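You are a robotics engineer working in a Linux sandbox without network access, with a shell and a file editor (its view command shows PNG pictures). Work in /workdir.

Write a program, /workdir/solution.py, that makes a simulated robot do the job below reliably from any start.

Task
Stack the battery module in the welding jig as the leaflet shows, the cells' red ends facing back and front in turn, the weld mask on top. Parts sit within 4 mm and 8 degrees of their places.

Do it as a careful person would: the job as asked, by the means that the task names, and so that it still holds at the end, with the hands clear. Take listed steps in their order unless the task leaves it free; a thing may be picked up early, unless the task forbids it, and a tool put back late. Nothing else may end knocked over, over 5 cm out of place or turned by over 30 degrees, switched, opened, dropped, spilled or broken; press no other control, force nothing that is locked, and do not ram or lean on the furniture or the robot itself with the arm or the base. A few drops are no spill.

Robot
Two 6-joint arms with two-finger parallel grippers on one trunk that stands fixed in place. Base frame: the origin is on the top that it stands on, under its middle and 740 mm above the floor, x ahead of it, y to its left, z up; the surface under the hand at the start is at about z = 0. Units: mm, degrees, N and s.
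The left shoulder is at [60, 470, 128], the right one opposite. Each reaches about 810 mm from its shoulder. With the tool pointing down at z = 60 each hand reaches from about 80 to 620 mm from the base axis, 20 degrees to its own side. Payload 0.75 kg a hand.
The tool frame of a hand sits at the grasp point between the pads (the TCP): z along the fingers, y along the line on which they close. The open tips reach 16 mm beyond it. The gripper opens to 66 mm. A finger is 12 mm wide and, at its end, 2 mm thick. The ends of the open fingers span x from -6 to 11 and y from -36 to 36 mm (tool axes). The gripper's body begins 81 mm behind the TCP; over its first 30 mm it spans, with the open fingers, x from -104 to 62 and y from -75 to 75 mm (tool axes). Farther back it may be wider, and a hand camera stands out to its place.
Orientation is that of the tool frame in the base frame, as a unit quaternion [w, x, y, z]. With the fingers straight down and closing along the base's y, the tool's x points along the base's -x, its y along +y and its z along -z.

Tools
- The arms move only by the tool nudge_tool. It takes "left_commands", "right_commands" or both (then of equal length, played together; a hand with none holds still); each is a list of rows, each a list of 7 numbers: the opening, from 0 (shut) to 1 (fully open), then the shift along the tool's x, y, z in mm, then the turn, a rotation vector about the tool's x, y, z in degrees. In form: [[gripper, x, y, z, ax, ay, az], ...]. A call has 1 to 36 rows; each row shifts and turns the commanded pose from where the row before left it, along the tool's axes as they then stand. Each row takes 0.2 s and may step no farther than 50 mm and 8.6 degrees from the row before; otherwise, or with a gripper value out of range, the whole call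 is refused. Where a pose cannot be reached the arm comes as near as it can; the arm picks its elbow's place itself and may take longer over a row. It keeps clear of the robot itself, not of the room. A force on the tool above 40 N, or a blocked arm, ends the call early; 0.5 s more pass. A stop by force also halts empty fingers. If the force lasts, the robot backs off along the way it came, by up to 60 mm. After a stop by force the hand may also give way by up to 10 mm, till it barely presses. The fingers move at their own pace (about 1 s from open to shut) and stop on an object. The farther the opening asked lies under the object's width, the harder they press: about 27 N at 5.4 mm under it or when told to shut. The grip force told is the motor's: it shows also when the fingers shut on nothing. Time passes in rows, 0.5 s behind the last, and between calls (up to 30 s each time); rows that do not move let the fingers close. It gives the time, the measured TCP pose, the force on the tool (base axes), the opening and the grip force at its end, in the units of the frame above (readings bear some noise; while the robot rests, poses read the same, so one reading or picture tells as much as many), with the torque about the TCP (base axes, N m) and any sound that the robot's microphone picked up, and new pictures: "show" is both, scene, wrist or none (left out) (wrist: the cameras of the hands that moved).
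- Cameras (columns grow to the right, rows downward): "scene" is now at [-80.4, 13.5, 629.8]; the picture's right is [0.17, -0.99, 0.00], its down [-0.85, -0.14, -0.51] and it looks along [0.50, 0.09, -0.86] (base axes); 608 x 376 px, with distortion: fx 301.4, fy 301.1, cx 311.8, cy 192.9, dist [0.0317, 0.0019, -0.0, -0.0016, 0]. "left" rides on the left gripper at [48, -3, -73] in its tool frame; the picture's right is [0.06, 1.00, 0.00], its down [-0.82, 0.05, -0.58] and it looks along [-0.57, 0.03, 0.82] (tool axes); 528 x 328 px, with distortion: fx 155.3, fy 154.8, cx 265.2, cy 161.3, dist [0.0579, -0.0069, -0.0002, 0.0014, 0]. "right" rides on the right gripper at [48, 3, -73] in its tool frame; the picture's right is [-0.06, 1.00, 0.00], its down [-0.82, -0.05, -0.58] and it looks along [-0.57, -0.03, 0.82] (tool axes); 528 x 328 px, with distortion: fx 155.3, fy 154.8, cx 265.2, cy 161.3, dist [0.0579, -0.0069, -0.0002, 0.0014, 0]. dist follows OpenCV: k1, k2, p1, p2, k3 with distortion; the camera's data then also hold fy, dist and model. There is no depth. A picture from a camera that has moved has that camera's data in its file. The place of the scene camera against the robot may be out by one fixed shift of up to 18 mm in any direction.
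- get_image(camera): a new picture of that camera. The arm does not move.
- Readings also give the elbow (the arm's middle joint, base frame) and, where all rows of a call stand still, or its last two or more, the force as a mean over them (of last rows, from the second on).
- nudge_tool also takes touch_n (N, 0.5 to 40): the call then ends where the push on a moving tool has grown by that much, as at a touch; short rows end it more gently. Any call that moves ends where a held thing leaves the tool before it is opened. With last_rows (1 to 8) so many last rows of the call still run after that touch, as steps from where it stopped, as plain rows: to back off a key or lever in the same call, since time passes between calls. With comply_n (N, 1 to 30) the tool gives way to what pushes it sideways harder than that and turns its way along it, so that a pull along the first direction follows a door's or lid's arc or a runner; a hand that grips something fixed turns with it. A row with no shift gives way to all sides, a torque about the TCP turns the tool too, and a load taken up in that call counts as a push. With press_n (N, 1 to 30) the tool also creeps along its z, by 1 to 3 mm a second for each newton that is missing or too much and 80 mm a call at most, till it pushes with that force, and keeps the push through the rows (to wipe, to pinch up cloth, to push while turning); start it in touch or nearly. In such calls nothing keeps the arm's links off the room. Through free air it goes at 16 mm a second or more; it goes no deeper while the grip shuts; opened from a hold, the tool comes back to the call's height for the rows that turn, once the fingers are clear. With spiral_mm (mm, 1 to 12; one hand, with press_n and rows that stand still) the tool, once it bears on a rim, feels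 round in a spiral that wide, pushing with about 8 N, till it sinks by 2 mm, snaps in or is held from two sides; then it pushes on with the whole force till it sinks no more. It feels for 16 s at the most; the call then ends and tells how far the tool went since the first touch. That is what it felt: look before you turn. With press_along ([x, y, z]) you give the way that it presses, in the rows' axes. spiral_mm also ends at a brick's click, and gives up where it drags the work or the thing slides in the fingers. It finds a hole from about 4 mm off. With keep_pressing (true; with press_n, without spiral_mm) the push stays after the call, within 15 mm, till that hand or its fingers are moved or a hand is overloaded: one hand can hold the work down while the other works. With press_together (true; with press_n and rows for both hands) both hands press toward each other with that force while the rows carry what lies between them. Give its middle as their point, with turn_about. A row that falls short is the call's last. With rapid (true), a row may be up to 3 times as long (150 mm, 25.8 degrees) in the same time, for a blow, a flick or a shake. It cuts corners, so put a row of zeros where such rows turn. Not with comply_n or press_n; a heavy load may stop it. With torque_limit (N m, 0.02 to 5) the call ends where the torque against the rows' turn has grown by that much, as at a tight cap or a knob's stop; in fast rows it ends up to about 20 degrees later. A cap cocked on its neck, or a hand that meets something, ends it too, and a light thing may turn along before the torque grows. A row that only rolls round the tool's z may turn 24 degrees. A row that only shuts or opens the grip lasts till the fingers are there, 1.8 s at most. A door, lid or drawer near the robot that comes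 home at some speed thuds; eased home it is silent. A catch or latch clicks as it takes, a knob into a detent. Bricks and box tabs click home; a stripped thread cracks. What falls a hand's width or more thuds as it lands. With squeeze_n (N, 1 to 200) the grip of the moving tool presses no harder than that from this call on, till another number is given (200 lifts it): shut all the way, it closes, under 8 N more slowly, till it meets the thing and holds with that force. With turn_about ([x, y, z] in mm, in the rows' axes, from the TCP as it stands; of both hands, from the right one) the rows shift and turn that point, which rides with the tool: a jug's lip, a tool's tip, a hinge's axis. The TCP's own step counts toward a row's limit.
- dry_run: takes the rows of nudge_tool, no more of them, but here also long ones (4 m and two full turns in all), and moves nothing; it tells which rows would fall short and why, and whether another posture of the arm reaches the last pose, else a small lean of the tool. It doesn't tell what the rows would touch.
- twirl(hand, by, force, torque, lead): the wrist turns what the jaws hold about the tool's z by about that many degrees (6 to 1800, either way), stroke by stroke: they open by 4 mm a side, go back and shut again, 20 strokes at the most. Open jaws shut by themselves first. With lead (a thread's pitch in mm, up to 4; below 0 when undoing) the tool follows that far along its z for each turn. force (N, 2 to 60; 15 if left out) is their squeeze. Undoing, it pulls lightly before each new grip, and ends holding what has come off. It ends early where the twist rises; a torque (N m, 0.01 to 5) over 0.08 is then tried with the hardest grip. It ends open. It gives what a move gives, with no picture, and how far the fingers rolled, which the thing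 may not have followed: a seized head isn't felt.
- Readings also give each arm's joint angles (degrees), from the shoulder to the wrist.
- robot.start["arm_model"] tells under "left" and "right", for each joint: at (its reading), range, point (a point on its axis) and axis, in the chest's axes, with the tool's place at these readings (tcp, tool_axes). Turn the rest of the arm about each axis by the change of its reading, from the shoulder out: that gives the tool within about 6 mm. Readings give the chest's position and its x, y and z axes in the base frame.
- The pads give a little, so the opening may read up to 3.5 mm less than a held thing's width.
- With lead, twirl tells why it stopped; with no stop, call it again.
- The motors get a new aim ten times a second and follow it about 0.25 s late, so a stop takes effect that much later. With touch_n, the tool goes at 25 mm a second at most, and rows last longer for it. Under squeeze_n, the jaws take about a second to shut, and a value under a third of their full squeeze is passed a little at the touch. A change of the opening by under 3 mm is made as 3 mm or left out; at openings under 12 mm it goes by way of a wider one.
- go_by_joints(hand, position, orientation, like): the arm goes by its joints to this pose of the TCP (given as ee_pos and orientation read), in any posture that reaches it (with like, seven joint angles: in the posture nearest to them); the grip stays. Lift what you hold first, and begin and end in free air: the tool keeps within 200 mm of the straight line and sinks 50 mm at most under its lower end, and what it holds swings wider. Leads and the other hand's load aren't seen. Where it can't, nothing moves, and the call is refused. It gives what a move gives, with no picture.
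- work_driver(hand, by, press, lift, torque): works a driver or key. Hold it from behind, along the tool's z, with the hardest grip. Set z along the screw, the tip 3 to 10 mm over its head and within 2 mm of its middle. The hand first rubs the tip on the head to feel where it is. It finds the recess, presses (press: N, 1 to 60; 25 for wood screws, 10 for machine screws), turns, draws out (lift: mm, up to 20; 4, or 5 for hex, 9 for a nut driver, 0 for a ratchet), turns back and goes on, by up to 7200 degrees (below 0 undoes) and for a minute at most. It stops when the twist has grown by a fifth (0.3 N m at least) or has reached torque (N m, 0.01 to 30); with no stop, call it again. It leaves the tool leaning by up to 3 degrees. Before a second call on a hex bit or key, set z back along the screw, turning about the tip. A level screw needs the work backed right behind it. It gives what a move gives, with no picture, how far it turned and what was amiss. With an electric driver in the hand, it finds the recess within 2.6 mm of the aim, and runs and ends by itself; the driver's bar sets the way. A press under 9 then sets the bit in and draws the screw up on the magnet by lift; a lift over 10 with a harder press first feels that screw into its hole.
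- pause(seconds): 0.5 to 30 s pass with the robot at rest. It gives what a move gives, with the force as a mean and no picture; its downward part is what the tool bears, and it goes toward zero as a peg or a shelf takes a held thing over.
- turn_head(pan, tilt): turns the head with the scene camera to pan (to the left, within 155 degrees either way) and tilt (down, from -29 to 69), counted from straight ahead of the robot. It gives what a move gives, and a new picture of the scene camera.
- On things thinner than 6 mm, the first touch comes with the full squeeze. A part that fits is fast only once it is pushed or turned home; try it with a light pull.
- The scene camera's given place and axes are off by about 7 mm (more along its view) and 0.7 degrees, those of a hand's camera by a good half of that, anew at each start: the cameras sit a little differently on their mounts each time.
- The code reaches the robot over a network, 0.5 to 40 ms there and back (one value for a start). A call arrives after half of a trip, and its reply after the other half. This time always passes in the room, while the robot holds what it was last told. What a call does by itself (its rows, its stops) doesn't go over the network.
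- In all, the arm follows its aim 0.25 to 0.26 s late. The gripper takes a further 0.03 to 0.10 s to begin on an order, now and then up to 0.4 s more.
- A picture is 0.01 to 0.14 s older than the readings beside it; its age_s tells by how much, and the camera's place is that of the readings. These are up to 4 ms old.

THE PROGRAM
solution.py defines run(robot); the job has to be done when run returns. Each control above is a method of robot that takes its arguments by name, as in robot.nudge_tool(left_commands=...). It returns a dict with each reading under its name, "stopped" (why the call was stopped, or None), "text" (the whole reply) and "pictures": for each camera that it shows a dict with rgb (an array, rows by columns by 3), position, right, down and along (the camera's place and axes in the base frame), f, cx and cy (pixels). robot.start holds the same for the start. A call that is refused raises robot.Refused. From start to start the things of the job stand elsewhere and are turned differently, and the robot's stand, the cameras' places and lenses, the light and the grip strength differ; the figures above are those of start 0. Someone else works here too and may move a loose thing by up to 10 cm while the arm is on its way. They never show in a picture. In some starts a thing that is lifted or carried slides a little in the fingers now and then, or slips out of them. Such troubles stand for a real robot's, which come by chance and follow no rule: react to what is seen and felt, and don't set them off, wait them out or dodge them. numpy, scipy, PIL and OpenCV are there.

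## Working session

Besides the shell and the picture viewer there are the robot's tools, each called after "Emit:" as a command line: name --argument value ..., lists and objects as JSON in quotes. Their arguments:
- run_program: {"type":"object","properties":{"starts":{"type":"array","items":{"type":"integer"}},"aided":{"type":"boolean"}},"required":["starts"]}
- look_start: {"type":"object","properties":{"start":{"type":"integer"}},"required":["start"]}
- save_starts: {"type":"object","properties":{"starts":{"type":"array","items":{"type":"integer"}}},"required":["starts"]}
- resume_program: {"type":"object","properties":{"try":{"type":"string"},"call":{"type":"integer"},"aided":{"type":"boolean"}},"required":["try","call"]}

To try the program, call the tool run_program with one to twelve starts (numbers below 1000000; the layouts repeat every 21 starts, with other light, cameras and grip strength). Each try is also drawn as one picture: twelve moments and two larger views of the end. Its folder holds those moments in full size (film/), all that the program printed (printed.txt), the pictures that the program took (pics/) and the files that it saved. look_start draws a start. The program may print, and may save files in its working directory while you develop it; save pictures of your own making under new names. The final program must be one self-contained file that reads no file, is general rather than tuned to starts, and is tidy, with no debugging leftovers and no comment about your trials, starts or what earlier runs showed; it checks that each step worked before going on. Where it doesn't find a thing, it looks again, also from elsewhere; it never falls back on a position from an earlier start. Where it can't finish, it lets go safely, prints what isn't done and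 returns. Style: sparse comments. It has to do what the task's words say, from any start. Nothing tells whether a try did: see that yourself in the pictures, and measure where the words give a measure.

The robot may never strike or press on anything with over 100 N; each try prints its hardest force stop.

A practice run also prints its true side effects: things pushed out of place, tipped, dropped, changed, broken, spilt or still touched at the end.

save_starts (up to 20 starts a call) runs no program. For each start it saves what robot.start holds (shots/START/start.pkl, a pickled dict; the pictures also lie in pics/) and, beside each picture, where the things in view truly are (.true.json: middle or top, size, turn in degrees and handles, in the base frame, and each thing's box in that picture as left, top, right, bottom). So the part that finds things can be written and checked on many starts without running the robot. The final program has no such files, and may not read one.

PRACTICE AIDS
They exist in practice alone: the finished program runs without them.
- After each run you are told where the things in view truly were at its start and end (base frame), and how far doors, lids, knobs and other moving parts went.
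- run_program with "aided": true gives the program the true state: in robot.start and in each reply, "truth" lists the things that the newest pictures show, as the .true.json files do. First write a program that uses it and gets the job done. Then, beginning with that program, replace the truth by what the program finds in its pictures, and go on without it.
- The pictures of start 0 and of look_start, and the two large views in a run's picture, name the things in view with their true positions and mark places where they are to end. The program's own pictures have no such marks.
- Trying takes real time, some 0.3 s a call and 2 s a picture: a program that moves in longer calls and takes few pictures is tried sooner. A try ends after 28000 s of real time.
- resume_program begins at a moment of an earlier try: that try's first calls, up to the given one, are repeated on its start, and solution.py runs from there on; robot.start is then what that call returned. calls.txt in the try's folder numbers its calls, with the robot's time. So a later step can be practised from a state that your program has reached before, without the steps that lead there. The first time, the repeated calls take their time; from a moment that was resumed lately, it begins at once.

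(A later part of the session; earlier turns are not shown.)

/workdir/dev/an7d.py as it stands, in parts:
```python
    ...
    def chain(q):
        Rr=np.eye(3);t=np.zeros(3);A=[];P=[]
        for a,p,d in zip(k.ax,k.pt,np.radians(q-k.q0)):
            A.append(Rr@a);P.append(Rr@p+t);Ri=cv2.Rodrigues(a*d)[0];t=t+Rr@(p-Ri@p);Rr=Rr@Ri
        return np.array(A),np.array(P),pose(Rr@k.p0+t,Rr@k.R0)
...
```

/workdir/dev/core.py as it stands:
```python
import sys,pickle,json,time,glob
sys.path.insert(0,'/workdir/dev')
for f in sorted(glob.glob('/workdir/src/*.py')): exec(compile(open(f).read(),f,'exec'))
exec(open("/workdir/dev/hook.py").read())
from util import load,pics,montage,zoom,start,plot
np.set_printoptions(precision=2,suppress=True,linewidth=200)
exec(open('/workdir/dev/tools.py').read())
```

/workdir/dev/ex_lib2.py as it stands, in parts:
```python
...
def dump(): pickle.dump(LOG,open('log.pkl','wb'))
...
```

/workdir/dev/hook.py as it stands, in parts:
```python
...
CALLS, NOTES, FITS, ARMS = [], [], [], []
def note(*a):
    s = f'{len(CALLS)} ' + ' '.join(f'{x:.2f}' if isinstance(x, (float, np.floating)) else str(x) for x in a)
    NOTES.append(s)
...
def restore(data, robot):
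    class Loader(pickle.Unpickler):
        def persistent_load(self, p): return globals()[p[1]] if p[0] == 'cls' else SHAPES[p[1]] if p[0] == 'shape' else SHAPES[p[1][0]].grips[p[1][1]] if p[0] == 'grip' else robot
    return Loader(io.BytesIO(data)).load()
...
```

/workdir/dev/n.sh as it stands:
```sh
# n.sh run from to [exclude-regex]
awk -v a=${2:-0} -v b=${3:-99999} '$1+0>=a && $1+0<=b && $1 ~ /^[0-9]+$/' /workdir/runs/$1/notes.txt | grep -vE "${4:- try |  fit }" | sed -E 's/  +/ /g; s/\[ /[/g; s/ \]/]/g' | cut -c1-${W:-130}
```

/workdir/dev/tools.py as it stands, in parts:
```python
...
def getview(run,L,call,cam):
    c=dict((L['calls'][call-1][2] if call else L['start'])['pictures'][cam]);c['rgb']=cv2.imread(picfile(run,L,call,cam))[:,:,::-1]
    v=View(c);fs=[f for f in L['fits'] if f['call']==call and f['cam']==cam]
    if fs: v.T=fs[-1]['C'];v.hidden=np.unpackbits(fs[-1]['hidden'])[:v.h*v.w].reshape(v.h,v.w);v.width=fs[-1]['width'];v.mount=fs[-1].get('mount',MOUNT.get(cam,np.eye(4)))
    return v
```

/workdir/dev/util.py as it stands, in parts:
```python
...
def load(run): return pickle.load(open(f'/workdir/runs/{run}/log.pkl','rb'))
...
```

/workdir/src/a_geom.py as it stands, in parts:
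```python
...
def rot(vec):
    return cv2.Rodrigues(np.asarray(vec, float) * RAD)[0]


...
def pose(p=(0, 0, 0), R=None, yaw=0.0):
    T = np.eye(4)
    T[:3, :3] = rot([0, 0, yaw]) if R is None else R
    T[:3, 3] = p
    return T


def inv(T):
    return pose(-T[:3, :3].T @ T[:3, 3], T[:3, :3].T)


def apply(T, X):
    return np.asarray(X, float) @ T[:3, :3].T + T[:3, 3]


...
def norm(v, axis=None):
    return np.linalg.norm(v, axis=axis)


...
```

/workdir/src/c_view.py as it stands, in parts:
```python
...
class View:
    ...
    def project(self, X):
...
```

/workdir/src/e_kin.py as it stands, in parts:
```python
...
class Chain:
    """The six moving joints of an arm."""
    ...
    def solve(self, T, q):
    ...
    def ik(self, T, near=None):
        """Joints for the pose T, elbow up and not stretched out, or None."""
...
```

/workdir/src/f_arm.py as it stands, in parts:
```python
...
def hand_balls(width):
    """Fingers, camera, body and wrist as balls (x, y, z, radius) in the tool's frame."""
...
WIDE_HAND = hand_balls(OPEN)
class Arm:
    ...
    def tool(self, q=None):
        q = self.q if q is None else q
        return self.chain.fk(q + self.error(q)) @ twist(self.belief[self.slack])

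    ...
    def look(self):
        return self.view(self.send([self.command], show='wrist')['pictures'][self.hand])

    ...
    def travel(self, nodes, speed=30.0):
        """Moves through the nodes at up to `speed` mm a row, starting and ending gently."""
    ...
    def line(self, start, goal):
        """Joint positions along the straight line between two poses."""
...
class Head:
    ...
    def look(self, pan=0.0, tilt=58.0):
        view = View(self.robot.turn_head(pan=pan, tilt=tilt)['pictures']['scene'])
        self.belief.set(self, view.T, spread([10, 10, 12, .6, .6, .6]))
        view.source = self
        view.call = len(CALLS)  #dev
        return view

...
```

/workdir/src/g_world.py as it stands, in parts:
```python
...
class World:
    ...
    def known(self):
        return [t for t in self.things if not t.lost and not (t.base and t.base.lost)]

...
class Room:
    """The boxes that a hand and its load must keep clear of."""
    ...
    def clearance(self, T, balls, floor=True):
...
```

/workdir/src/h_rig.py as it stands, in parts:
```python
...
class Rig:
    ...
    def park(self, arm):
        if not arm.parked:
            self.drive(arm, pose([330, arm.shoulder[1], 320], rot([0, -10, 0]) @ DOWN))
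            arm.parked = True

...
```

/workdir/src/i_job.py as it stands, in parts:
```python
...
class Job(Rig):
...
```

```bash
cd /workdir; W=150 bash dev/n.sh 023_start43 801 1100 'try' | grep -v "fit .* jig" | cut -c1-120 | head -70; cat runs/023_start43/printed.txt | cut -c1-300
```

```text
801 sink 4 [1.8 0.5 0.4 0.2 -0.5 0.3]
803 fit 261 carrier held 0.56 153 [0. -0. -0. -0.1 -0. 0.] chi 0.26
803 seat -0.24 0.14 [0.2 -1.1 0.2 0.2 -0.1 -0.]
807 fit 262 carrier 0.59 207 [0.5 1.6 0.1 0. 0. 0.1] chi 0.79
807 placed carrier True [0.4 1.4 0. 0. 0. 0.1]
817 carry carrier right 7.35 [0. 0. 120.6 0. 0. 0.] lean 20.00 10.20 0.00
843 fit 263 carrier 0.75 226 [0.1 -1.2 0.2 -0. -0.1 -0.2] chi 0.86
845 fit 264 carrier 0.72 228 [-0.2 0. -0. -0.1 -0.1 0.1] chi 0.94
847 grip miss [-0.5 0.5 -0.7 -0.4 0.1 -0.]
848 width 9.90
850 fit 265 carrier held 0.60 181 [0.3 0.8 1. 4.9 -1.3 0.2] chi 4.05
850 depth 5.59 5.15
858 shifted carrier 0.19 0.64 [0.4 0.4 2.5 -0.7 -10.5 -0.2]
858 fit 266 carrier held 0.65 176 [-0. 0. 0.2 0.1 0.4 0.] chi 0.65
858 TROUBLE a pose is out of reach
869 shifted carrier 0.23 0.72 [-0.2 -0.3 -1.1 1. 8.9 -1.1]
869 fit 268 carrier held 0.73 174 [-0.1 -0. -0.1 0. -0.2 0.1] chi 0.44
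870 sink 4 [1.4 -1.2 -1.7 -0.7 0.8 1.]
872 shifted carrier 0.58 0.69 [0. 0.1 0. -0.3 -0.3 1.2]
872 fit 269 carrier held 0.70 156 [0.1 -0. -0.1 -0. -0.2 -0.1] chi 0.40
872 seat 0.32 0.80 [2.2 0.7 -0.3 0.2 0.2 1.8]
876 fit 270 carrier 0.69 204 [-2.4 -0.7 0.2 -0.2 -0.1 -1.8] chi 1.64
876 placed carrier True [-2.2 -0.5 0.1 -0.1 -0.1 -1.8]
891 carry carrier right 9.92 [0. 0. 120.6 0. 0. 0.] lean 0.00 10.20 0.00
896 fit 271 carrier 0.72 252 [-0.2 0.3 0. -0. 0. 0.] chi 0.28
898 fit 272 carrier 0.72 193 [0. -0. -0.1 -0.1 -0. -0.] chi 0.55
903 grip miss [-0.1 0.9 0.6 -0.3 0. 0.5]
904 width 9.90
906 fit 273 carrier held 0.62 142 [0.2 0.6 -1.4 3.5 -0.6 0.4] chi 2.70
906 depth 7.30 7.11
913 STOPPED stopped in row 19 (right hand): the force on the tool passed its limit at 40 N (the readings are from after 
913 TROUBLE the right arm stopped: stopped in row 19 (right hand): the force on the tool passed its limit at 40 N (the r
926 shifted carrier 0.17 0.65 [2.8 -0.2 1.6 -0. 9.6 -1.3]
926 fit 274 carrier held 0.66 129 [-0.1 -0. 0. -0.1 0.1 0.2] chi 0.37
927 sink 4 [5.4 -0.6 -1. -0.1 -0.5 0.6]
929 shifted carrier 0.42 0.66 [0. 0.3 -0.8 0.4 0.3 1.5]
929 fit 275 carrier held 0.69 126 [0.1 0. -0.1 0.1 -0.3 -0.3] chi 0.73
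929 seat -0.06 0.60 [3.5 -0.8 0.1 0.2 -0.3 1.7]
933 fit 276 carrier 0.72 206 [-3.7 0.9 -0. -0.1 0. -1.8] chi 2.04
933 placed carrier True [-3.3 0.9 -0. -0. -0. -1.8]
942 carry carrier right 10.62 [0. 0. 120.6 0. 0. 0.] lean 20.00 10.20 0.00
954 fit 277 carrier 0.61 217 [0. 1.2 -0. -0. 0.1 -0.1] chi 0.75
956 fit 278 carrier 0.60 212 [-0.1 -0.1 0.1 -0. -0. 0.] chi 0.38
965 grip miss [0.5 0.2 -0.4 0.1 -0. -0.1]
966 width 9.90
968 fit 279 carrier held 0.50 153 [0.2 0.9 -1.3 5.1 -0.5 -0.] chi 3.40
968 depth 5.59 5.08
975 shifted carrier 0.18 0.45 [-0.5 -0.1 2.4 0.6 7.4 -0.4]
975 fit 280 carrier held 0.46 154 [-0. 0. -0. -0. 0.2 -0.] chi 0.42
975 TROUBLE a pose is out of reach
994 fit 282 carrier held 0.52 154 [0. -0.1 0.3 -0.7 0.1 0.2] chi 1.88
995 sink 4 [0.2 0.9 -0.3 -0.1 -0.2 -0.2]
997 fit 283 carrier held 0.57 151 [0. -0. 0.1 -0. 0. -0.] chi 0.33
997 seat -0.54 -0.21 [0.8 -0.1 0.5 -0.1 0.2 0.1]
1001 fit 284 carrier 0.61 217 [-1. 0.3 -0.2 0.2 -0. -0.1] chi 0.77
1001 placed carrier True [-0.9 0.2 -0.1 0.1 -0. -0.1]
1001 carry carrier right 10.69 [0. 0. 120.6 0. 0. 0.] lean 20.00 10.20 0.00
1044 fit 285 carrier 0.77 223 [0. -1.3 0.4 -0.2 -0.1 -0.] chi 0.99
1045 STOPPED stopped in row 4 (right hand): the force on the tool passed its limit at 63 N (the readings are from after 
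1045 TROUBLE the right arm stopped: stopped in row 4 (right hand): the force on the tool passed its limit at 63 N (the r
Stopped because the right arm stopped: stopped in row 4 (right hand): the force on the tool passed its limit at 63 N (the readings are from after the stop); the commanded pose is now the measured one. Not placed: carrier, link, link, link, link, link, black link, red link, mask.
calls 1058 wall 1566 cpu 126
```

```bash
cd /workdir/dev; cat > t_hit.py <<'E'
from core import *
from fake import *
run=sys.argv[1]
L=pickle.load(open(f'/workdir/runs/{run}/log.pkl','rb'))
for call in map(int,sys.argv[2:]):
    k=max(k for k in L['states'] if k<call)
    job=restore(L['states'][k],None)
    a=next(a for a in L['arms'] if a['call']==call);arm=job.arms[a['hand']=='right']
    prev=[b for b in L['arms'] if b['call']<call and b['hand']==a['hand']][-1]
    print(call,'q',a['q'],'cmd',a['command'],'prev',prev['q'],arm.chain.high, arm.chain.low)
    for T in (prev['tool'],a['tool'],arm.tool(a['command'])):
        balls=hand_balls(24)
        print(T[:3,3],T[:3,0],T[:3,2],[(t.kind,round(float(g),1)) for t in job.world.known() if t.shape.boxes.size and (g:=Room(job.world,[o for o in job.world.things if o is not t]).clearance(T,balls,False))<35])
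    d=L['calls'][call-1]; print(np.array(d[1][a['hand']+'_commands']), d[2]['text'][-400:])
E
python t_hit.py 023_start43 670 1045
```

```text
670 q [ 47.56 -12.81 149.43  -7.74  51.71 -28.47] cmd [ 47.54 -12.25 149.75  -7.68  51.75 -28.08] prev [ 47.42 -12.86 149.48  -7.67  51.59 -28.17] [172.  67. 175. 172. 123. 172.] [-172. -101.    5. -172. -102. -172.]
[ 194.38 -355.55   20.46] [-0.03 -0.98  0.17] [-0.   -0.17 -0.98] [('jig', 27.3), ('rack', 23.0), ('carrier', 1.7)]
[ 194.18 -355.44   20.56] [-0.02 -0.98  0.18] [-0.   -0.18 -0.98] [('jig', 27.4), ('rack', 23.3), ('carrier', 1.8)]
[ 191.36 -357.94   17.66] [-0.02 -0.98  0.19] [-0.02 -0.19 -0.98] [('stand', 32.2), ('jig', 28.9), ('rack', 24.0), ('carrier', -1.2)]
[[0. 0. 0. 0. 0. 0. 0.]
 [0. 0. 0. 0. 0. 0. 0.]] .0]
right joints allow a turn about the tool's z of: [200.0, -140.0]
chest position: [0.1, 0.1, 128.0]
chest axes: [[1.0, 0.0, 0.0], [0.0, 1.0, -0.0001], [0.0, 0.0001, 1.0]]
head pan, tilt: [-0.1, 58.0]
stops so far: 1, the hardest at 40 N
stopped in row 2 (right hand): the force on the tool passed its limit at 40 N (the readings are from after the stop); the commanded pose is now the measured one
1045 q [ 53.11 -11.08 142.88 -11.43  64.43 -22.85] cmd [ 53.44  -8.06 144.2  -12.08  62.13 -20.23] prev [ 53.89 -11.45 141.72 -11.22  67.91 -21.42] [172.  67. 175. 172. 123. 172.] [-172. -101.    5. -172. -102. -172.]
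[ 192.32 -351.88   54.81] [-0.02 -0.94  0.35] [-0.02 -0.35 -0.94] [('jig', 10.1), ('carrier', 27.5)]
[ 195.65 -350.73   46.43] [ 0.   -0.95  0.32] [-0.   -0.32 -0.95] [('jig', 10.4), ('rack', 32.9), ('carrier', 19.0)]
[ 191.74 -355.44   31.25] [-0.02 -0.94  0.35] [-0.01 -0.35 -0.94] [('jig', 12.3), ('rack', 28.7), ('carrier', 6.3)]
[[ 0.36 -1.16 -0.1   3.74  0.09 -0.13  0.  ]
 [ 0.36 -2.46 -0.16  8.08  0.19 -0.28  0.  ]
 [ 0.36 -1.69 -0.11  5.61  0.13 -0.2   0.  ]
 [ 0.36 -0.54 -0.01  1.87  0.04 -0.07 -0.  ]] .1]
right joints allow a turn about the tool's z of: [190.0, -150.0]
chest position: [0.1, 0.1, 128.0]
chest axes: [[1.0, 0.0001, 0.0], [-0.0001, 1.0, 0.0], [0.0, 0.0, 1.0]]
head pan, tilt: [-0.1, 58.0]
stops so far: 5, the hardest at 63 N
stopped in row 4 (right hand): the force on the tool passed its limit at 63 N (the readings are from after the stop); the commanded pose is now the measured one
```

```bash
cd /workdir/dev; python - <<'E'
from PIL import Image
import glob
fs=sorted(glob.glob('/workdir/runs/023_start43/film/*.png'))
ims=[Image.open(f) for f in fs[8:]]
print(ims[0].size)
w,h=ims[0].size
M=Image.new('RGB',(2*w,2*h))
for i,m in enumerate(ims): M.paste(m,((i%2)*w,(i//2)*h))
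M.save('/workdir/pics/a.png')
E
sed -n '1044,1046p' ../runs/023_start43/calls.txt
```

```text
(640, 400)
1044 1249.7 s nudge_tool
1045 1251.3 s nudge_tool
1046 1252.5 s nudge_tool
```

View /workdir/pics/a.png

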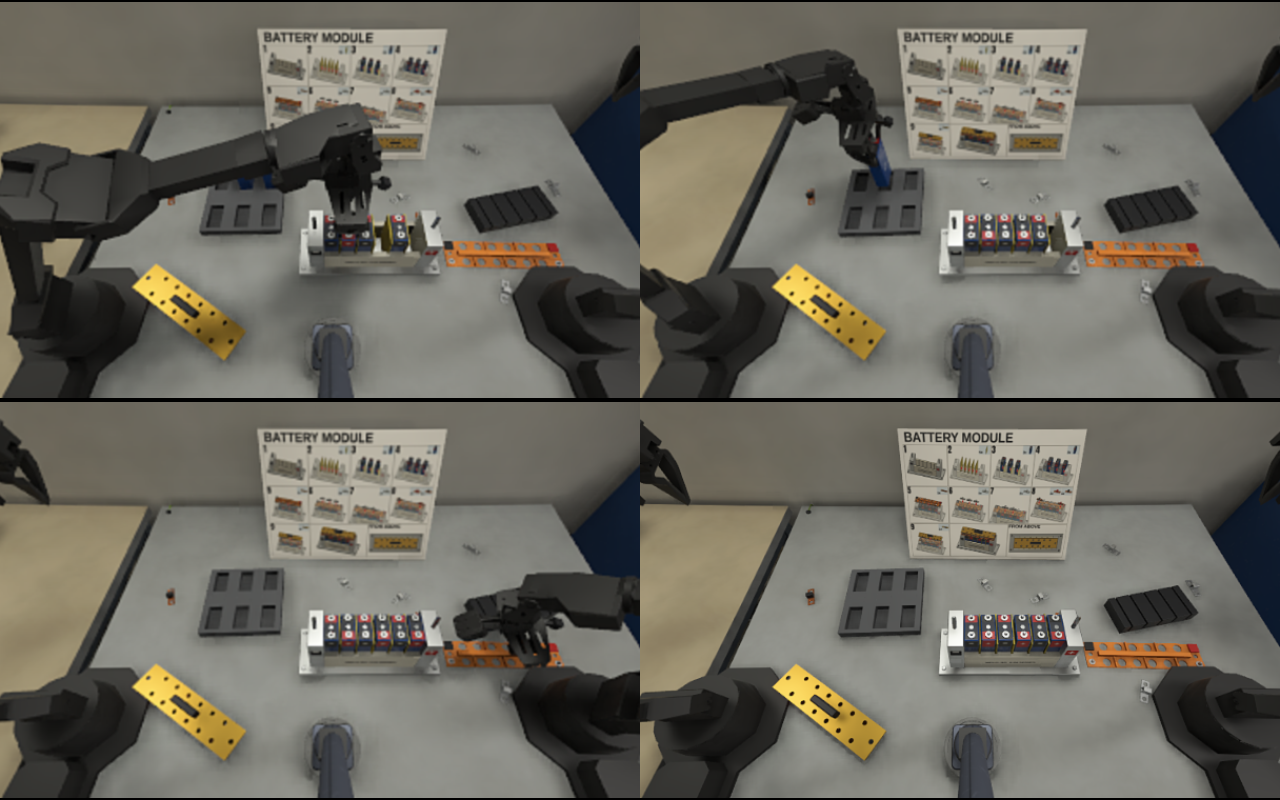

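```bash
cd /workdir; cat build.py; cat dev/x_hard.py | head -30; cat > dev/x_prof.py <<'E'
def real_run(robot):
    job = Job(robot); arm = job.arms[1]; out = []
    job.park(job.arms[0])
    cam = np.array([-80, 13, 630.]); 
    for k, spin in enumerate((0, 90, 180)):
        P = np.array([200, 60, 260.]); look = P + [0, -110, 0] - cam; look /= norm(look)
        z = np.array([0, 1., 0]); z -= look * (z @ look); z /= norm(z)
        R = np.c_[np.cross(look, z), look, z] @ rot([0, 0, spin])
        T = pose(P, R)
        q = arm.chain.ik(T)
        note(k, q)
        if q is None: continue
        try:
            arm.travel([q])
        except Trouble as t: note(t)
        v = job.world.head.look(-10, 55)
        out.append((len(CALLS), arm.tool(), v.T))
    pickle.dump(out, open('prof.pkl', 'wb'))
E
python build.py dev/x_prof.py; sed -n 62,72p src/e_kin.py; cat dev/tools.py | head -40
```

```text
import sys,glob
src=''.join(open(f).read() for f in sorted(glob.glob('/workdir/src/*.py')))
if 'final' in sys.argv:
    src=''.join(l for l in src.splitlines(True) if not l.rstrip().endswith('#dev'))
else:
    src+='\n\n'+open('/workdir/dev/hook.py').read()+'\nreal_run=run\n'
    for f in sys.argv[1:]: src+=open(f).read()
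    src+='\ndef run(robot): dev_run(robot, real_run)\n'
open('/workdir/solution.py','w').write(src)
compile(src,'solution.py','exec');print(len(src.splitlines()),'lines')
def real_run(robot):
    job=Job(robot);job.survey();w=job.world
    job.search([t for t in w.things if t.lost])
    for a in job.arms: job.park(a)
    checkpoint(job)
    for t in [t for t in w.known() if t.kind in LINKS]:
        T=w.where(t);ways=job.takes(t,T)
        if ways and ways[0][0]<9: continue
        for attempt in range(3):
          try:
            ways=sorted(job.takes(t,w.where(t))+job.takes(t,w.where(t),True),key=lambda w:w[0])
            note('TAKES',t.kind,untwist(T)[[0,1,5]],len(ways),[f"{c:.0f}{a.hand[0]}/{tilt_of(g.T@pose(R=DOWN)):.0f}/{g.thick}/{g.skew:.0f}" for c,a,g in ways[:6]])
            if not ways: break
            ways=[x for x in ways if x[2].skew]
            stop,plan=next((s,p) for s in job.stops(t) for p in [job.plan(t,ways,s)] if p[0]<ways[0][0]+3)
            job.carry(plan,stop);break
          except Trouble as e:
            note('TROUBLE',e);job.recover(e)
            if t.lost: job.refind(t)
    job.withdraw()
1987 lines
            near = np.array([self.zero[0], 5, 70, 0, 95, 0.0])
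            here = self.fk(near)[:3, 3] - self.point[1]
            near[0] += self.axis[0, 2] * wrap(np.degrees(np.arctan2(wrist[1], wrist[0]) - np.arctan2(here[1], here[0])))
            here, J = self.jacobian(near)
            near[5] = J[5, 5] * yaw_of(inv(here) @ T)
        q = self.solve(T, near)
        return q if q is not None and self.allows(q) else None

    def allows(self, q):
        return (q > self.low).all() and (q < self.high).all() and q[2] > 14 and q[4] > 20

def draw(view,fits,s=3,crop=None,guess=False):
    im=np.clip(view.rgb,0,255).astype('uint8').copy()
    im[view.hidden>0]=im[view.hidden>0]//2+np.array([0,50,0],'uint8')
    im=cv2.resize(im,None,fx=s,fy=s,interpolation=cv2.INTER_CUBIC)
    for f in fits:
        if guess:
            for u in Edges(view,f.shape,f.guess,f.others).uv: cv2.circle(im,tuple(np.round((u+.5)*s-.5).astype(int).tolist()),0,(0,255,255),-1)
        if not hasattr(f,'edges'): continue
        for u,r in zip(f.edges.uv,f.offset):
            c=(255,0,0) if np.isnan(r) else (0,200,0) if abs(r)<.5 else (255,0,255)
            cv2.circle(im,tuple(np.round((u+.5)*s-.5).astype(int).tolist()),1,c,-1)
    if crop: im=im[int(crop[1]*s):int((crop[1]+crop[3])*s),int(crop[0]*s):int((crop[0]+crop[2])*s)]
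    return im
def geomfit(build,g,free,items,iters=4,verbose=True,reach=2.5):
    """items: list of [view,T,prior,others]; joint refinement of geometry parameters and poses (priors stay at the first T)"""
    counts=[];orig=Shape.count
    def rec(self,n): c=orig(self,n);counts.append(c);return c
    g=dict(g);T0=[it[1] for it in items]
    for it in range(iters):
        counts.clear();Shape.count=rec;S=build(g);dS=[]
        for k in free:
            c=iter(counts);Shape.count=lambda self,n:next(c)
            dS.append(build({**g,k:g[k]+.01}))
        Shape.count=orig
        H=np.eye(len(free))*.02;b=np.zeros(len(free));fits=[]
        for item,Tp in zip(items,T0):
            v,T,prior,others=item[:4]
            f=Fit(v,S,Tp,prior,others,wide=True);fits.append(f)
            if f.score<.15: continue
            item[1]=f.T;e=Edges(v,S,f.T,others);d,sure=e.match(np.full(len(e.uv),reach if it<iters-2 else 1.5))
            Jg=[]
            for s2 in dS:
                dX=(s2.point-S.point)[e.idx]/.01;dr=(s2.radius-S.radius)[e.idx]/.01
                rad=S.radius[e.idx];dX=dX+(e.X-S.point[e.idx])*(dr/np.where(rad==0,1,rad))[:,None]
                Jg.append((e.J[:,:3]*dX).sum(1))
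            Jg=np.array(Jg).T;w=e.weight*sure/(1+(d/.6)**2);w*=min(1,150/w.sum())/.49
            info=np.linalg.inv(prior+1e-8*np.eye(6));x0=untwist(inv(Tp)@f.T)
            A=e.J.T@(e.J*w[:,None])+info;B=e.J.T@(Jg*w[:,None])
            H+=Jg.T@(Jg*w[:,None])-B.T@np.linalg.solve(A,B);b+=Jg.T@(w*d)-B.T@np.linalg.solve(A,e.J.T@(w*d)-info@x0)
        x=np.linalg.solve(H,b);sd=np.sqrt(np.diag(np.linalg.inv(H)))
```

Emit:
run_program --starts '[0]'

```text
start 0: the program ran to its end; ended at 10 s after 3 calls; force stops 0; side effects: none; picture: runs/024_start0/film.png
truly, at the start (base frame, mm): small battery cell middle [363.0, 453.0, 65.0], turned -88.0 degrees; small battery cell middle [365.0, 391.0, 65.0], turned -88.0 degrees; small battery cell middle [368.0, 329.0, 65.0], turned -88.0 degrees; small battery cell middle [467.0, 457.0, 65.0], turned -88.0 degrees; small battery cell middle [469.0, 395.0, 65.0], turned -88.0 degrees; small battery cell middle [472.0, 333.0, 65.0], turned -88.0 degrees; insulating plate middle [412.0, -143.0, 57.0], turned -92.0 degrees; insulating plate middle [411.0, -179.0, 57.0], turned -92.0 degrees; insulating plate middle [410.0, -215.0, 57.0], turned -92.0 degrees; insulating plate middle [408.0, -251.0, 57.0], turned -92.0 degrees; insulating plate middle [407.0, -287.0, 57.0], turned -92.0 degrees; link carrier middle [169.0, -305.0, 7.0], turned -166.0 degrees; cell link middle [319.0, 43.0, 8.0], turned 73.0 degrees; cell link middle [434.0, 15.0, 8.0], turned -130.0 degrees; cell link middle [259.0, -181.0, 8.0], turned 126.0 degrees; cell link middle [417.0, -82.0, 8.0], turned 140.0 degrees
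truly, at the end (base frame, mm): small battery cell middle [363.0, 453.0, 65.0], turned -88.0 degrees; small battery cell middle [365.0, 391.0, 65.0], turned -88.0 degrees; small battery cell middle [368.0, 329.0, 65.0], turned -88.0 degrees; small battery cell middle [467.0, 457.0, 65.0], turned -88.0 degrees; small battery cell middle [469.0, 395.0, 65.0], turned -88.0 degrees; small battery cell middle [472.0, 333.0, 65.0], turned -88.0 degrees; insulating plate middle [412.0, -143.0, 57.0], turned -92.0 degrees; insulating plate middle [411.0, -179.0, 57.0], turned -92.0 degrees; insulating plate middle [410.0, -215.0, 57.0], turned -92.0 degrees; insulating plate middle [408.0, -251.0, 57.0], turned -92.0 degrees; insulating plate middle [407.0, -287.0, 57.0], turned -92.0 degrees; link carrier middle [169.0, -305.0, 7.0], turned -166.0 degrees; cell link middle [319.0, 43.0, 8.0], turned 73.0 degrees; cell link middle [434.0, 15.0, 8.0], turned -130.0 degrees; cell link middle [259.0, -181.0, 8.0], turned 126.0 degrees; cell link middle [417.0, -82.0, 8.0], turned 140.0 degrees
calls 3 wall 7 cpu 0
```

```bash
cd /workdir; cat > dev/x_prof.py <<'E'
def real_run(robot):
    job = Job(robot); arm = job.arms[1]; out = []
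    job.park(job.arms[0])
    cam = np.array([-80, 13, 630.]); near = np.array([70, 0, 100, 0, -10, 0.])
    for k, spin in enumerate((0, 90, -90)):
        P = np.array([170, 110, 350.]); look = P + [0, -110, 0] - cam; look /= norm(look)
        z = np.array([0, 1., 0]); z -= look * (z @ look); z /= norm(z)
        R = np.c_[np.cross(look, z), look, z] @ rot([0, 0, spin])
        T = pose(P, R); q = None
        for a in range(-150, 151, 50):
            for b in (-30, 30):
                s = arm.chain.solve(T, np.array([70, 0, 80, 0, b, a*1.]))
                if s is not None and (np.abs(s) < 160).all() and s[2] > 10 and (q is None or abs(s[3]) < abs(q[3])): q = s
        note(k, q)
        if q is None: continue
        try:
            arm.travel([q])
        except Trouble as t: note(t)
        v = job.world.head.look(-5, 50)
        out.append((len(CALLS), arm.tool(), v.T))
    pickle.dump(out, open('prof.pkl', 'wb'))
E
python build.py dev/x_prof.py; cd dev; grep -n "def getview" -A16 tools.py; python - <<'E'
from core import *
L=pickle.load(open(f'/workdir/runs/024_start0/log.pkl','rb'))
c=Chain(L['start']['arm_model']['right'],np.array(L['start']['chest position'],float))
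cam = np.array([-80, 13, 630.])
for k, spin in enumerate((0, 90, -90)):
        P = np.array([170, 110, 350.]); look = P + [0, -110, 0] - cam; look /= norm(look)
        z = np.array([0, 1., 0]); z -= look * (z @ look); z /= norm(z)
        R = np.c_[np.cross(look, z), look, z] @ rot([0, 0, spin])
        T = pose(P, R); q = None
        for a in range(-150, 151, 50):
            for b in (-30, 30):
                s = c.solve(T, np.array([70, 0, 80, 0, b, a*1.]))
                if s is not None and (np.abs(s) < 160).all() and s[2] > 10 and (q is None or abs(s[3]) < abs(q[3])): q = s
        print(q)
E
```

```text
1990 lines
79:def getview(run,L,call,cam):
80-    c=dict((L['calls'][call-1][2] if call else L['start'])['pictures'][cam]);c['rgb']=cv2.imread(picfile(run,L,call,cam))[:,:,::-1]
81-    v=View(c);fs=[f for f in L['fits'] if f['call']==call and f['cam']==cam]
82-    if fs: v.T=fs[-1]['C'];v.hidden=np.unpackbits(fs[-1]['hidden'])[:v.h*v.w].reshape(v.h,v.w);v.width=fs[-1]['width'];v.mount=fs[-1].get('mount',MOUNT.get(cam,np.eye(4)))
83-    return v
[ 74.51   8.07  93.8  -54.43 -17.47 -79.05]
[ 74.52   8.06  93.78 -54.66 -17.41  11.18]
[ 74.51   8.07  93.77 125.38  17.5   11.14]
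```

Emit:
run_program --starts '[0]'

```text
start 0: the program ran to its end; ended at 24 s after 7 calls; force stops 0; side effects: none; picture: runs/025_start0/film.png
truly, at the start (base frame, mm): small battery cell middle [363.0, 453.0, 65.0], turned -88.0 degrees; small battery cell middle [365.0, 391.0, 65.0], turned -88.0 degrees; small battery cell middle [368.0, 329.0, 65.0], turned -88.0 degrees; small battery cell middle [467.0, 457.0, 65.0], turned -88.0 degrees; small battery cell middle [469.0, 395.0, 65.0], turned -88.0 degrees; small battery cell middle [472.0, 333.0, 65.0], turned -88.0 degrees; insulating plate middle [412.0, -143.0, 57.0], turned -92.0 degrees; insulating plate middle [411.0, -179.0, 57.0], turned -92.0 degrees; insulating plate middle [410.0, -215.0, 57.0], turned -92.0 degrees; insulating plate middle [408.0, -251.0, 57.0], turned -92.0 degrees; insulating plate middle [407.0, -287.0, 57.0], turned -92.0 degrees; link carrier middle [169.0, -305.0, 7.0], turned -166.0 degrees; cell link middle [319.0, 43.0, 8.0], turned 73.0 degrees; cell link middle [434.0, 15.0, 8.0], turned -130.0 degrees; cell link middle [259.0, -181.0, 8.0], turned 126.0 degrees; cell link middle [417.0, -82.0, 8.0], turned 140.0 degrees
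truly, at the end (base frame, mm): small battery cell middle [363.0, 453.0, 65.0], turned -88.0 degrees; small battery cell middle [365.0, 391.0, 65.0], turned -88.0 degrees; small battery cell middle [368.0, 329.0, 65.0], turned -88.0 degrees; small battery cell middle [467.0, 457.0, 65.0], turned -88.0 degrees; small battery cell middle [469.0, 395.0, 65.0], turned -88.0 degrees; small battery cell middle [472.0, 333.0, 65.0], turned -88.0 degrees; insulating plate middle [412.0, -143.0, 57.0], turned -92.0 degrees; insulating plate middle [411.0, -179.0, 57.0], turned -92.0 degrees; insulating plate middle [410.0, -215.0, 57.0], turned -92.0 degrees; link carrier middle [169.0, -305.0, 7.0], turned -166.0 degrees; cell link middle [319.0, 43.0, 8.0], turned 73.0 degrees; cell link middle [434.0, 15.0, 8.0], turned -130.0 degrees; cell link middle [259.0, -181.0, 8.0], turned 126.0 degrees; cell link middle [417.0, -82.0, 8.0], turned 140.0 degrees; cell link middle [525.0, -282.0, 8.0], turned 73.0 degrees; black end lug middle [125.0, 357.0, 8.0], turned 79.0 degrees
calls 7 wall 18 cpu 0
```

```bash
cd /workdir/dev; cat > t_prof.py <<'E'
from core import *
run='025_start0';L=pickle.load(open(f'/workdir/runs/{run}/log.pkl','rb'));P=pickle.load(open(f'/workdir/runs/{run}/prof.pkl','rb'))
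ims=[]
for k,(call,T,C) in enumerate(P[:2]):
    v=getview(run,L,call,'scene');s=2.5
    zs=np.arange(40,-300,-1/s);us=np.arange(-150,150,1/s)
    Z,U=np.meshgrid(zs,us)
    X=np.stack([U,0*U,Z] if k==0 else [0*U,U,Z],-1).reshape(-1,3)
    uv=v.project(apply(inv(C)@T,X)).reshape(*Z.shape,2).astype('float32')
    im=cv2.remap((255*(np.clip(v.rgb,0,255)/255)**.55).astype('uint8'),uv[...,0],uv[...,1],cv2.INTER_CUBIC)
    for x,y,z,r in WIDE_HAND:
        cv2.circle(im,(int((40-z)*s),int(((x if k==0 else y)+150)*s)),max(1,int(r*s)),(0,255,0),1) if r<13 or r>13 or (abs(x)>90 or x>48 if k==0 else abs(y)>61) else 0
    for z in range(0,-300,-50): cv2.putText(im,str(z),(int((40-z)*s),15),0,.5,(255,0,0)); cv2.line(im,(int((40-z)*s),0),(int((40-z)*s),750),(255,0,0),1)
    for u in range(-100,101,50): cv2.putText(im,str(u),(0,int((u+150)*s)),0,.5,(255,0,0)); cv2.line(im,(0,int((u+150)*s)),(850,int((u+150)*s)),(255,0,0),1)
    ims.append(im)
cv2.imwrite('/workdir/pics/a.png',np.hstack(ims)[:,:,::-1])
E
python t_prof.py
```

```text
(no output)
```

View /workdir/pics/a.png

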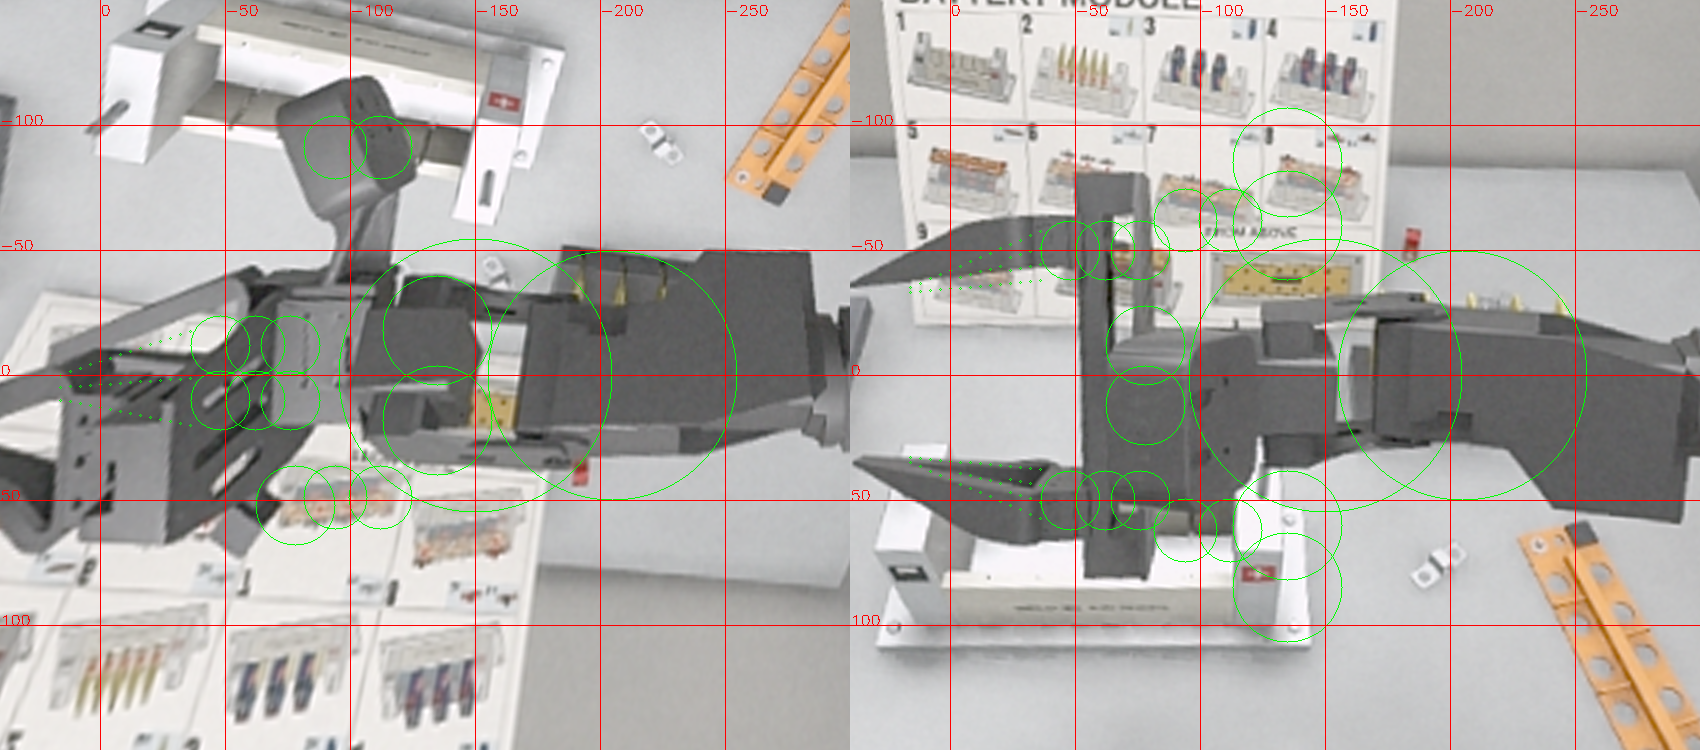

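```bash
cd /workdir; grep -lE "left the tool|slipped out" runs/*/notes.txt | while read f; do echo $f; n=$(grep -m1 -nE "left the tool|slipped out" $f | cut -d: -f1); head -n $n $f | grep -E " carry |width|depth" | tail -3 | cut -c1-100; sed -n "${n}p" $f | cut -c1-80; done; cd dev; python - <<'E'
from PIL import Image
import glob
ims=[Image.open(sorted(glob.glob(f'/workdir/runs/{r}/film/*.png'))[-1]) for r in ('023_start31','023_start33')]
w,h=ims[0].size
M=Image.new('RGB',(2*w,h))
for i,m in enumerate(ims): M.paste(m,(i*w,0))
M.resize((int(2*w*1.5),int(h*1.5)),Image.LANCZOS).save('/workdir/pics/a.png')
E
```

```text
runs/015_start24/notes.txt
396 width 55.80
431 carry cell left 3.92 [  0.   48.4  12.    0.    0.  180. ] lean 0.00 56 0.00
438 width 55.80
441 STOPPED stopped in row 9 (left hand): the held thing left the tool; the comm
runs/017_start26/notes.txt
563 depth 7.30 7.79
573 carry carrier right 5.10 [  0.    0.  120.6   0.    0.    0. ] lean 0.00 10.20 0.00
583 width 10.10
584 STOPPED stopped in row 6 (right hand): the held thing left the tool; the com
runs/023_start31/notes.txt
511 carry cell right 8.81 [  0.  -80.8  12.    0.    0.  180. ] lean 0.00 56 0.00
520 width 55.60
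522 depth 37.00 37.84
554 STOPPED stopped in row 8 (right hand): the held thing left the tool; the com
runs/023_start33/notes.txt
1371 carry black link left 15.35 [100.   0.   0.   0.   0.   0.] lean 0.00 10 21.00
1396 width 11.90
1398 depth 6.50 5.41
1432 STOPPED stopped in row 4 (left hand): the held thing left the tool; the com
```

View /workdir/pics/a.png

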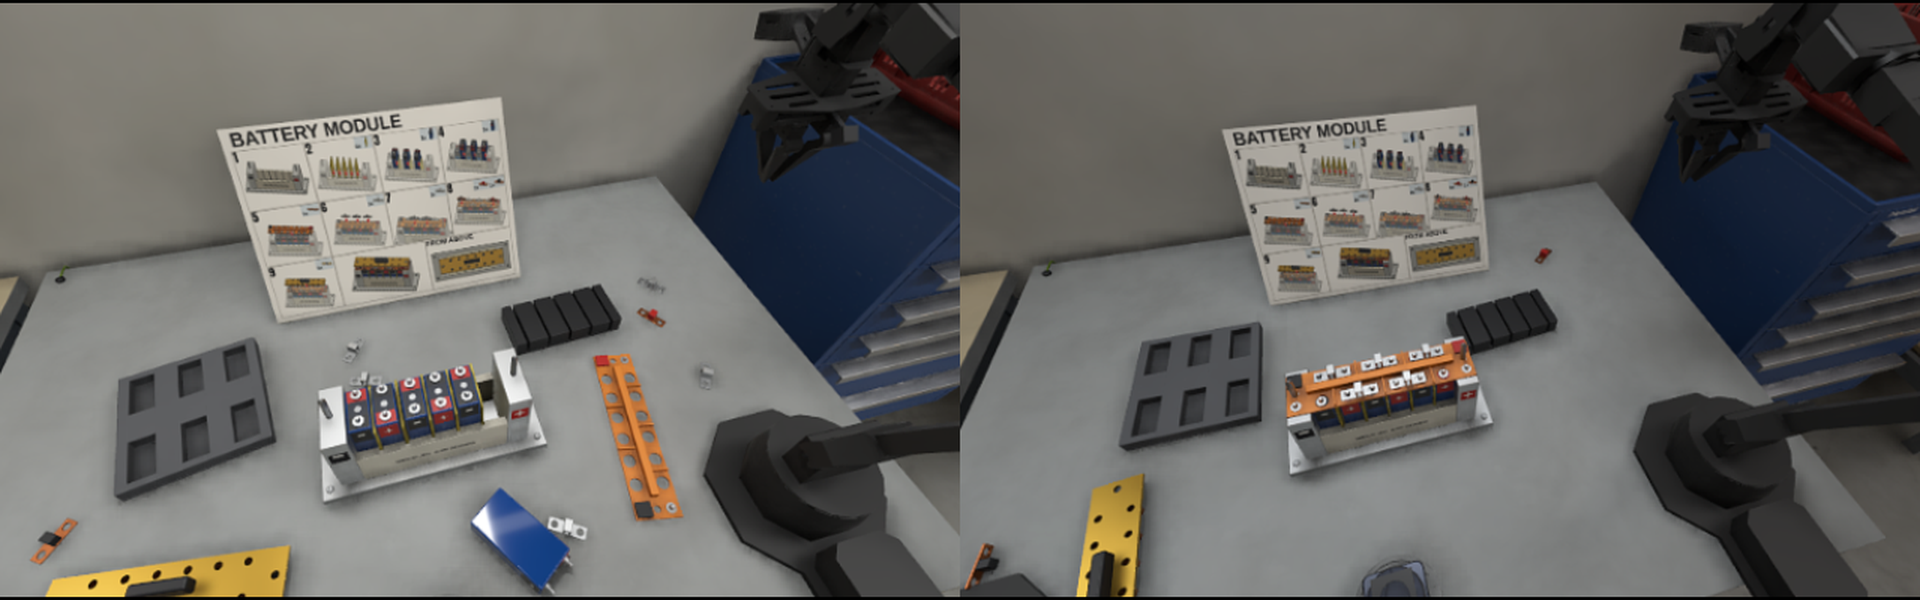

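```bash
cd /workdir; W=120 bash dev/n.sh 023_start33 1432 1475 | head -14; W=120 bash dev/n.sh 015_start24 441 520 | head -12; cd dev; python - <<'E'
from core import *
ims=[]
for run,c0,n in (('023_start33',1432,3),('015_start24',441,3)):
    L=pickle.load(open(f'/workdir/runs/{run}/log.pkl','rb'))
    cs=[(i+1,c) for i,x in enumerate(L['calls']) if i>=c0 for c in x[2]['pictures'] if c!='scene'][:n]
    print(cs)
    ims.append(np.hstack([getview(run,L,i,c).rgb.astype('uint8') for i,c in cs]))
cv2.imwrite('/workdir/pics/a.png',np.vstack(ims)[:,:,::-1])
E
```

```text
1432 STOPPED stopped in row 4 (left hand): the held thing left the tool; the commanded pose is now the measured one
1432 TROUBLE the left arm stopped: stopped in row 4 (left hand): the held thing left the tool; the commanded pose is now
1437 leads black link 0.60 [189. 467.9] black link 0.42 [132. 359.9]
1439 confirm black link 0.32 95.05 0.63 [194. 468. 0. 0. 0. 87.2]
1441 confirm black link 0.10 47.99 0.44 [103.5 362.9 0. 0. 0. 93.3]
1441 confirm black link 0.07 56.72 0.04 [149. 397.3 0. 0. 0. 48.2]
1443 leads black link 0.60 [189. 467.9] black link 0.42 [-3. 317.9]
1445 confirm black link 0.11 78.85 0.45 [-3.7 331.2 0. 0. 0. 90.7]
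1445 confirm black link 0.15 95.30 0.42 [4.4 300.1 0. 0. 0. 2.1]
1451 leads black link 0.42 [726. 197.9] black link 0.33 [315. 38.9]
1453 confirm black link 0.06 40.22 0.42 [742.5 156.3 0. 0. 0. 62.8]
1453 confirm black link 0.12 46.93 0.42 [743.4 189.7 0. 0. 0. 20.6]
1455 confirm black link 0.05 22.97 0.00 [360.8 59.2 0. 0. 0. 64.2]
1458 leads black link 0.25 [399. -72.1] black link 0.21 [315. -135.1]
441 STOPPED stopped in row 9 (left hand): the held thing left the tool; the commanded pose is now the measured one
441 TROUBLE the left arm stopped: stopped in row 9 (left hand): the held thing left the tool; the commanded pose is now 
447 leads cell 0.15 [510. 553.] cell 0.15 [438. 550.]
449 leads cell 0.44 [351. 373.] cell 0.44 [354. 409.]
455 leads
458 leads
461 leads cell 0.15 [519. 556.] cell 0.14 [480. 559.]
464 leads cell 0.26 [561. -557.] cell 0.26 [594. -575.]
466 confirm cell 0.04 96.93 0.43 [565.5 -590.8 0. -0. -0. -90.3]
466 confirm cell 0.02 168.76 0.24 [527.9 -599.6 0. 0. 0. 0.3]
468 confirm cell 0.01 111.27 0.21 [596.2 -613.6 0. 0. 0. -76.]
468 confirm cell 0.06 162.49 0.26 [555.5 -624.1 0. 0. 0. 0.1]
[(1437, 'left'), (1439, 'left'), (1441, 'left')]
[(445, 'left'), (447, 'left'), (451, 'left')]
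```

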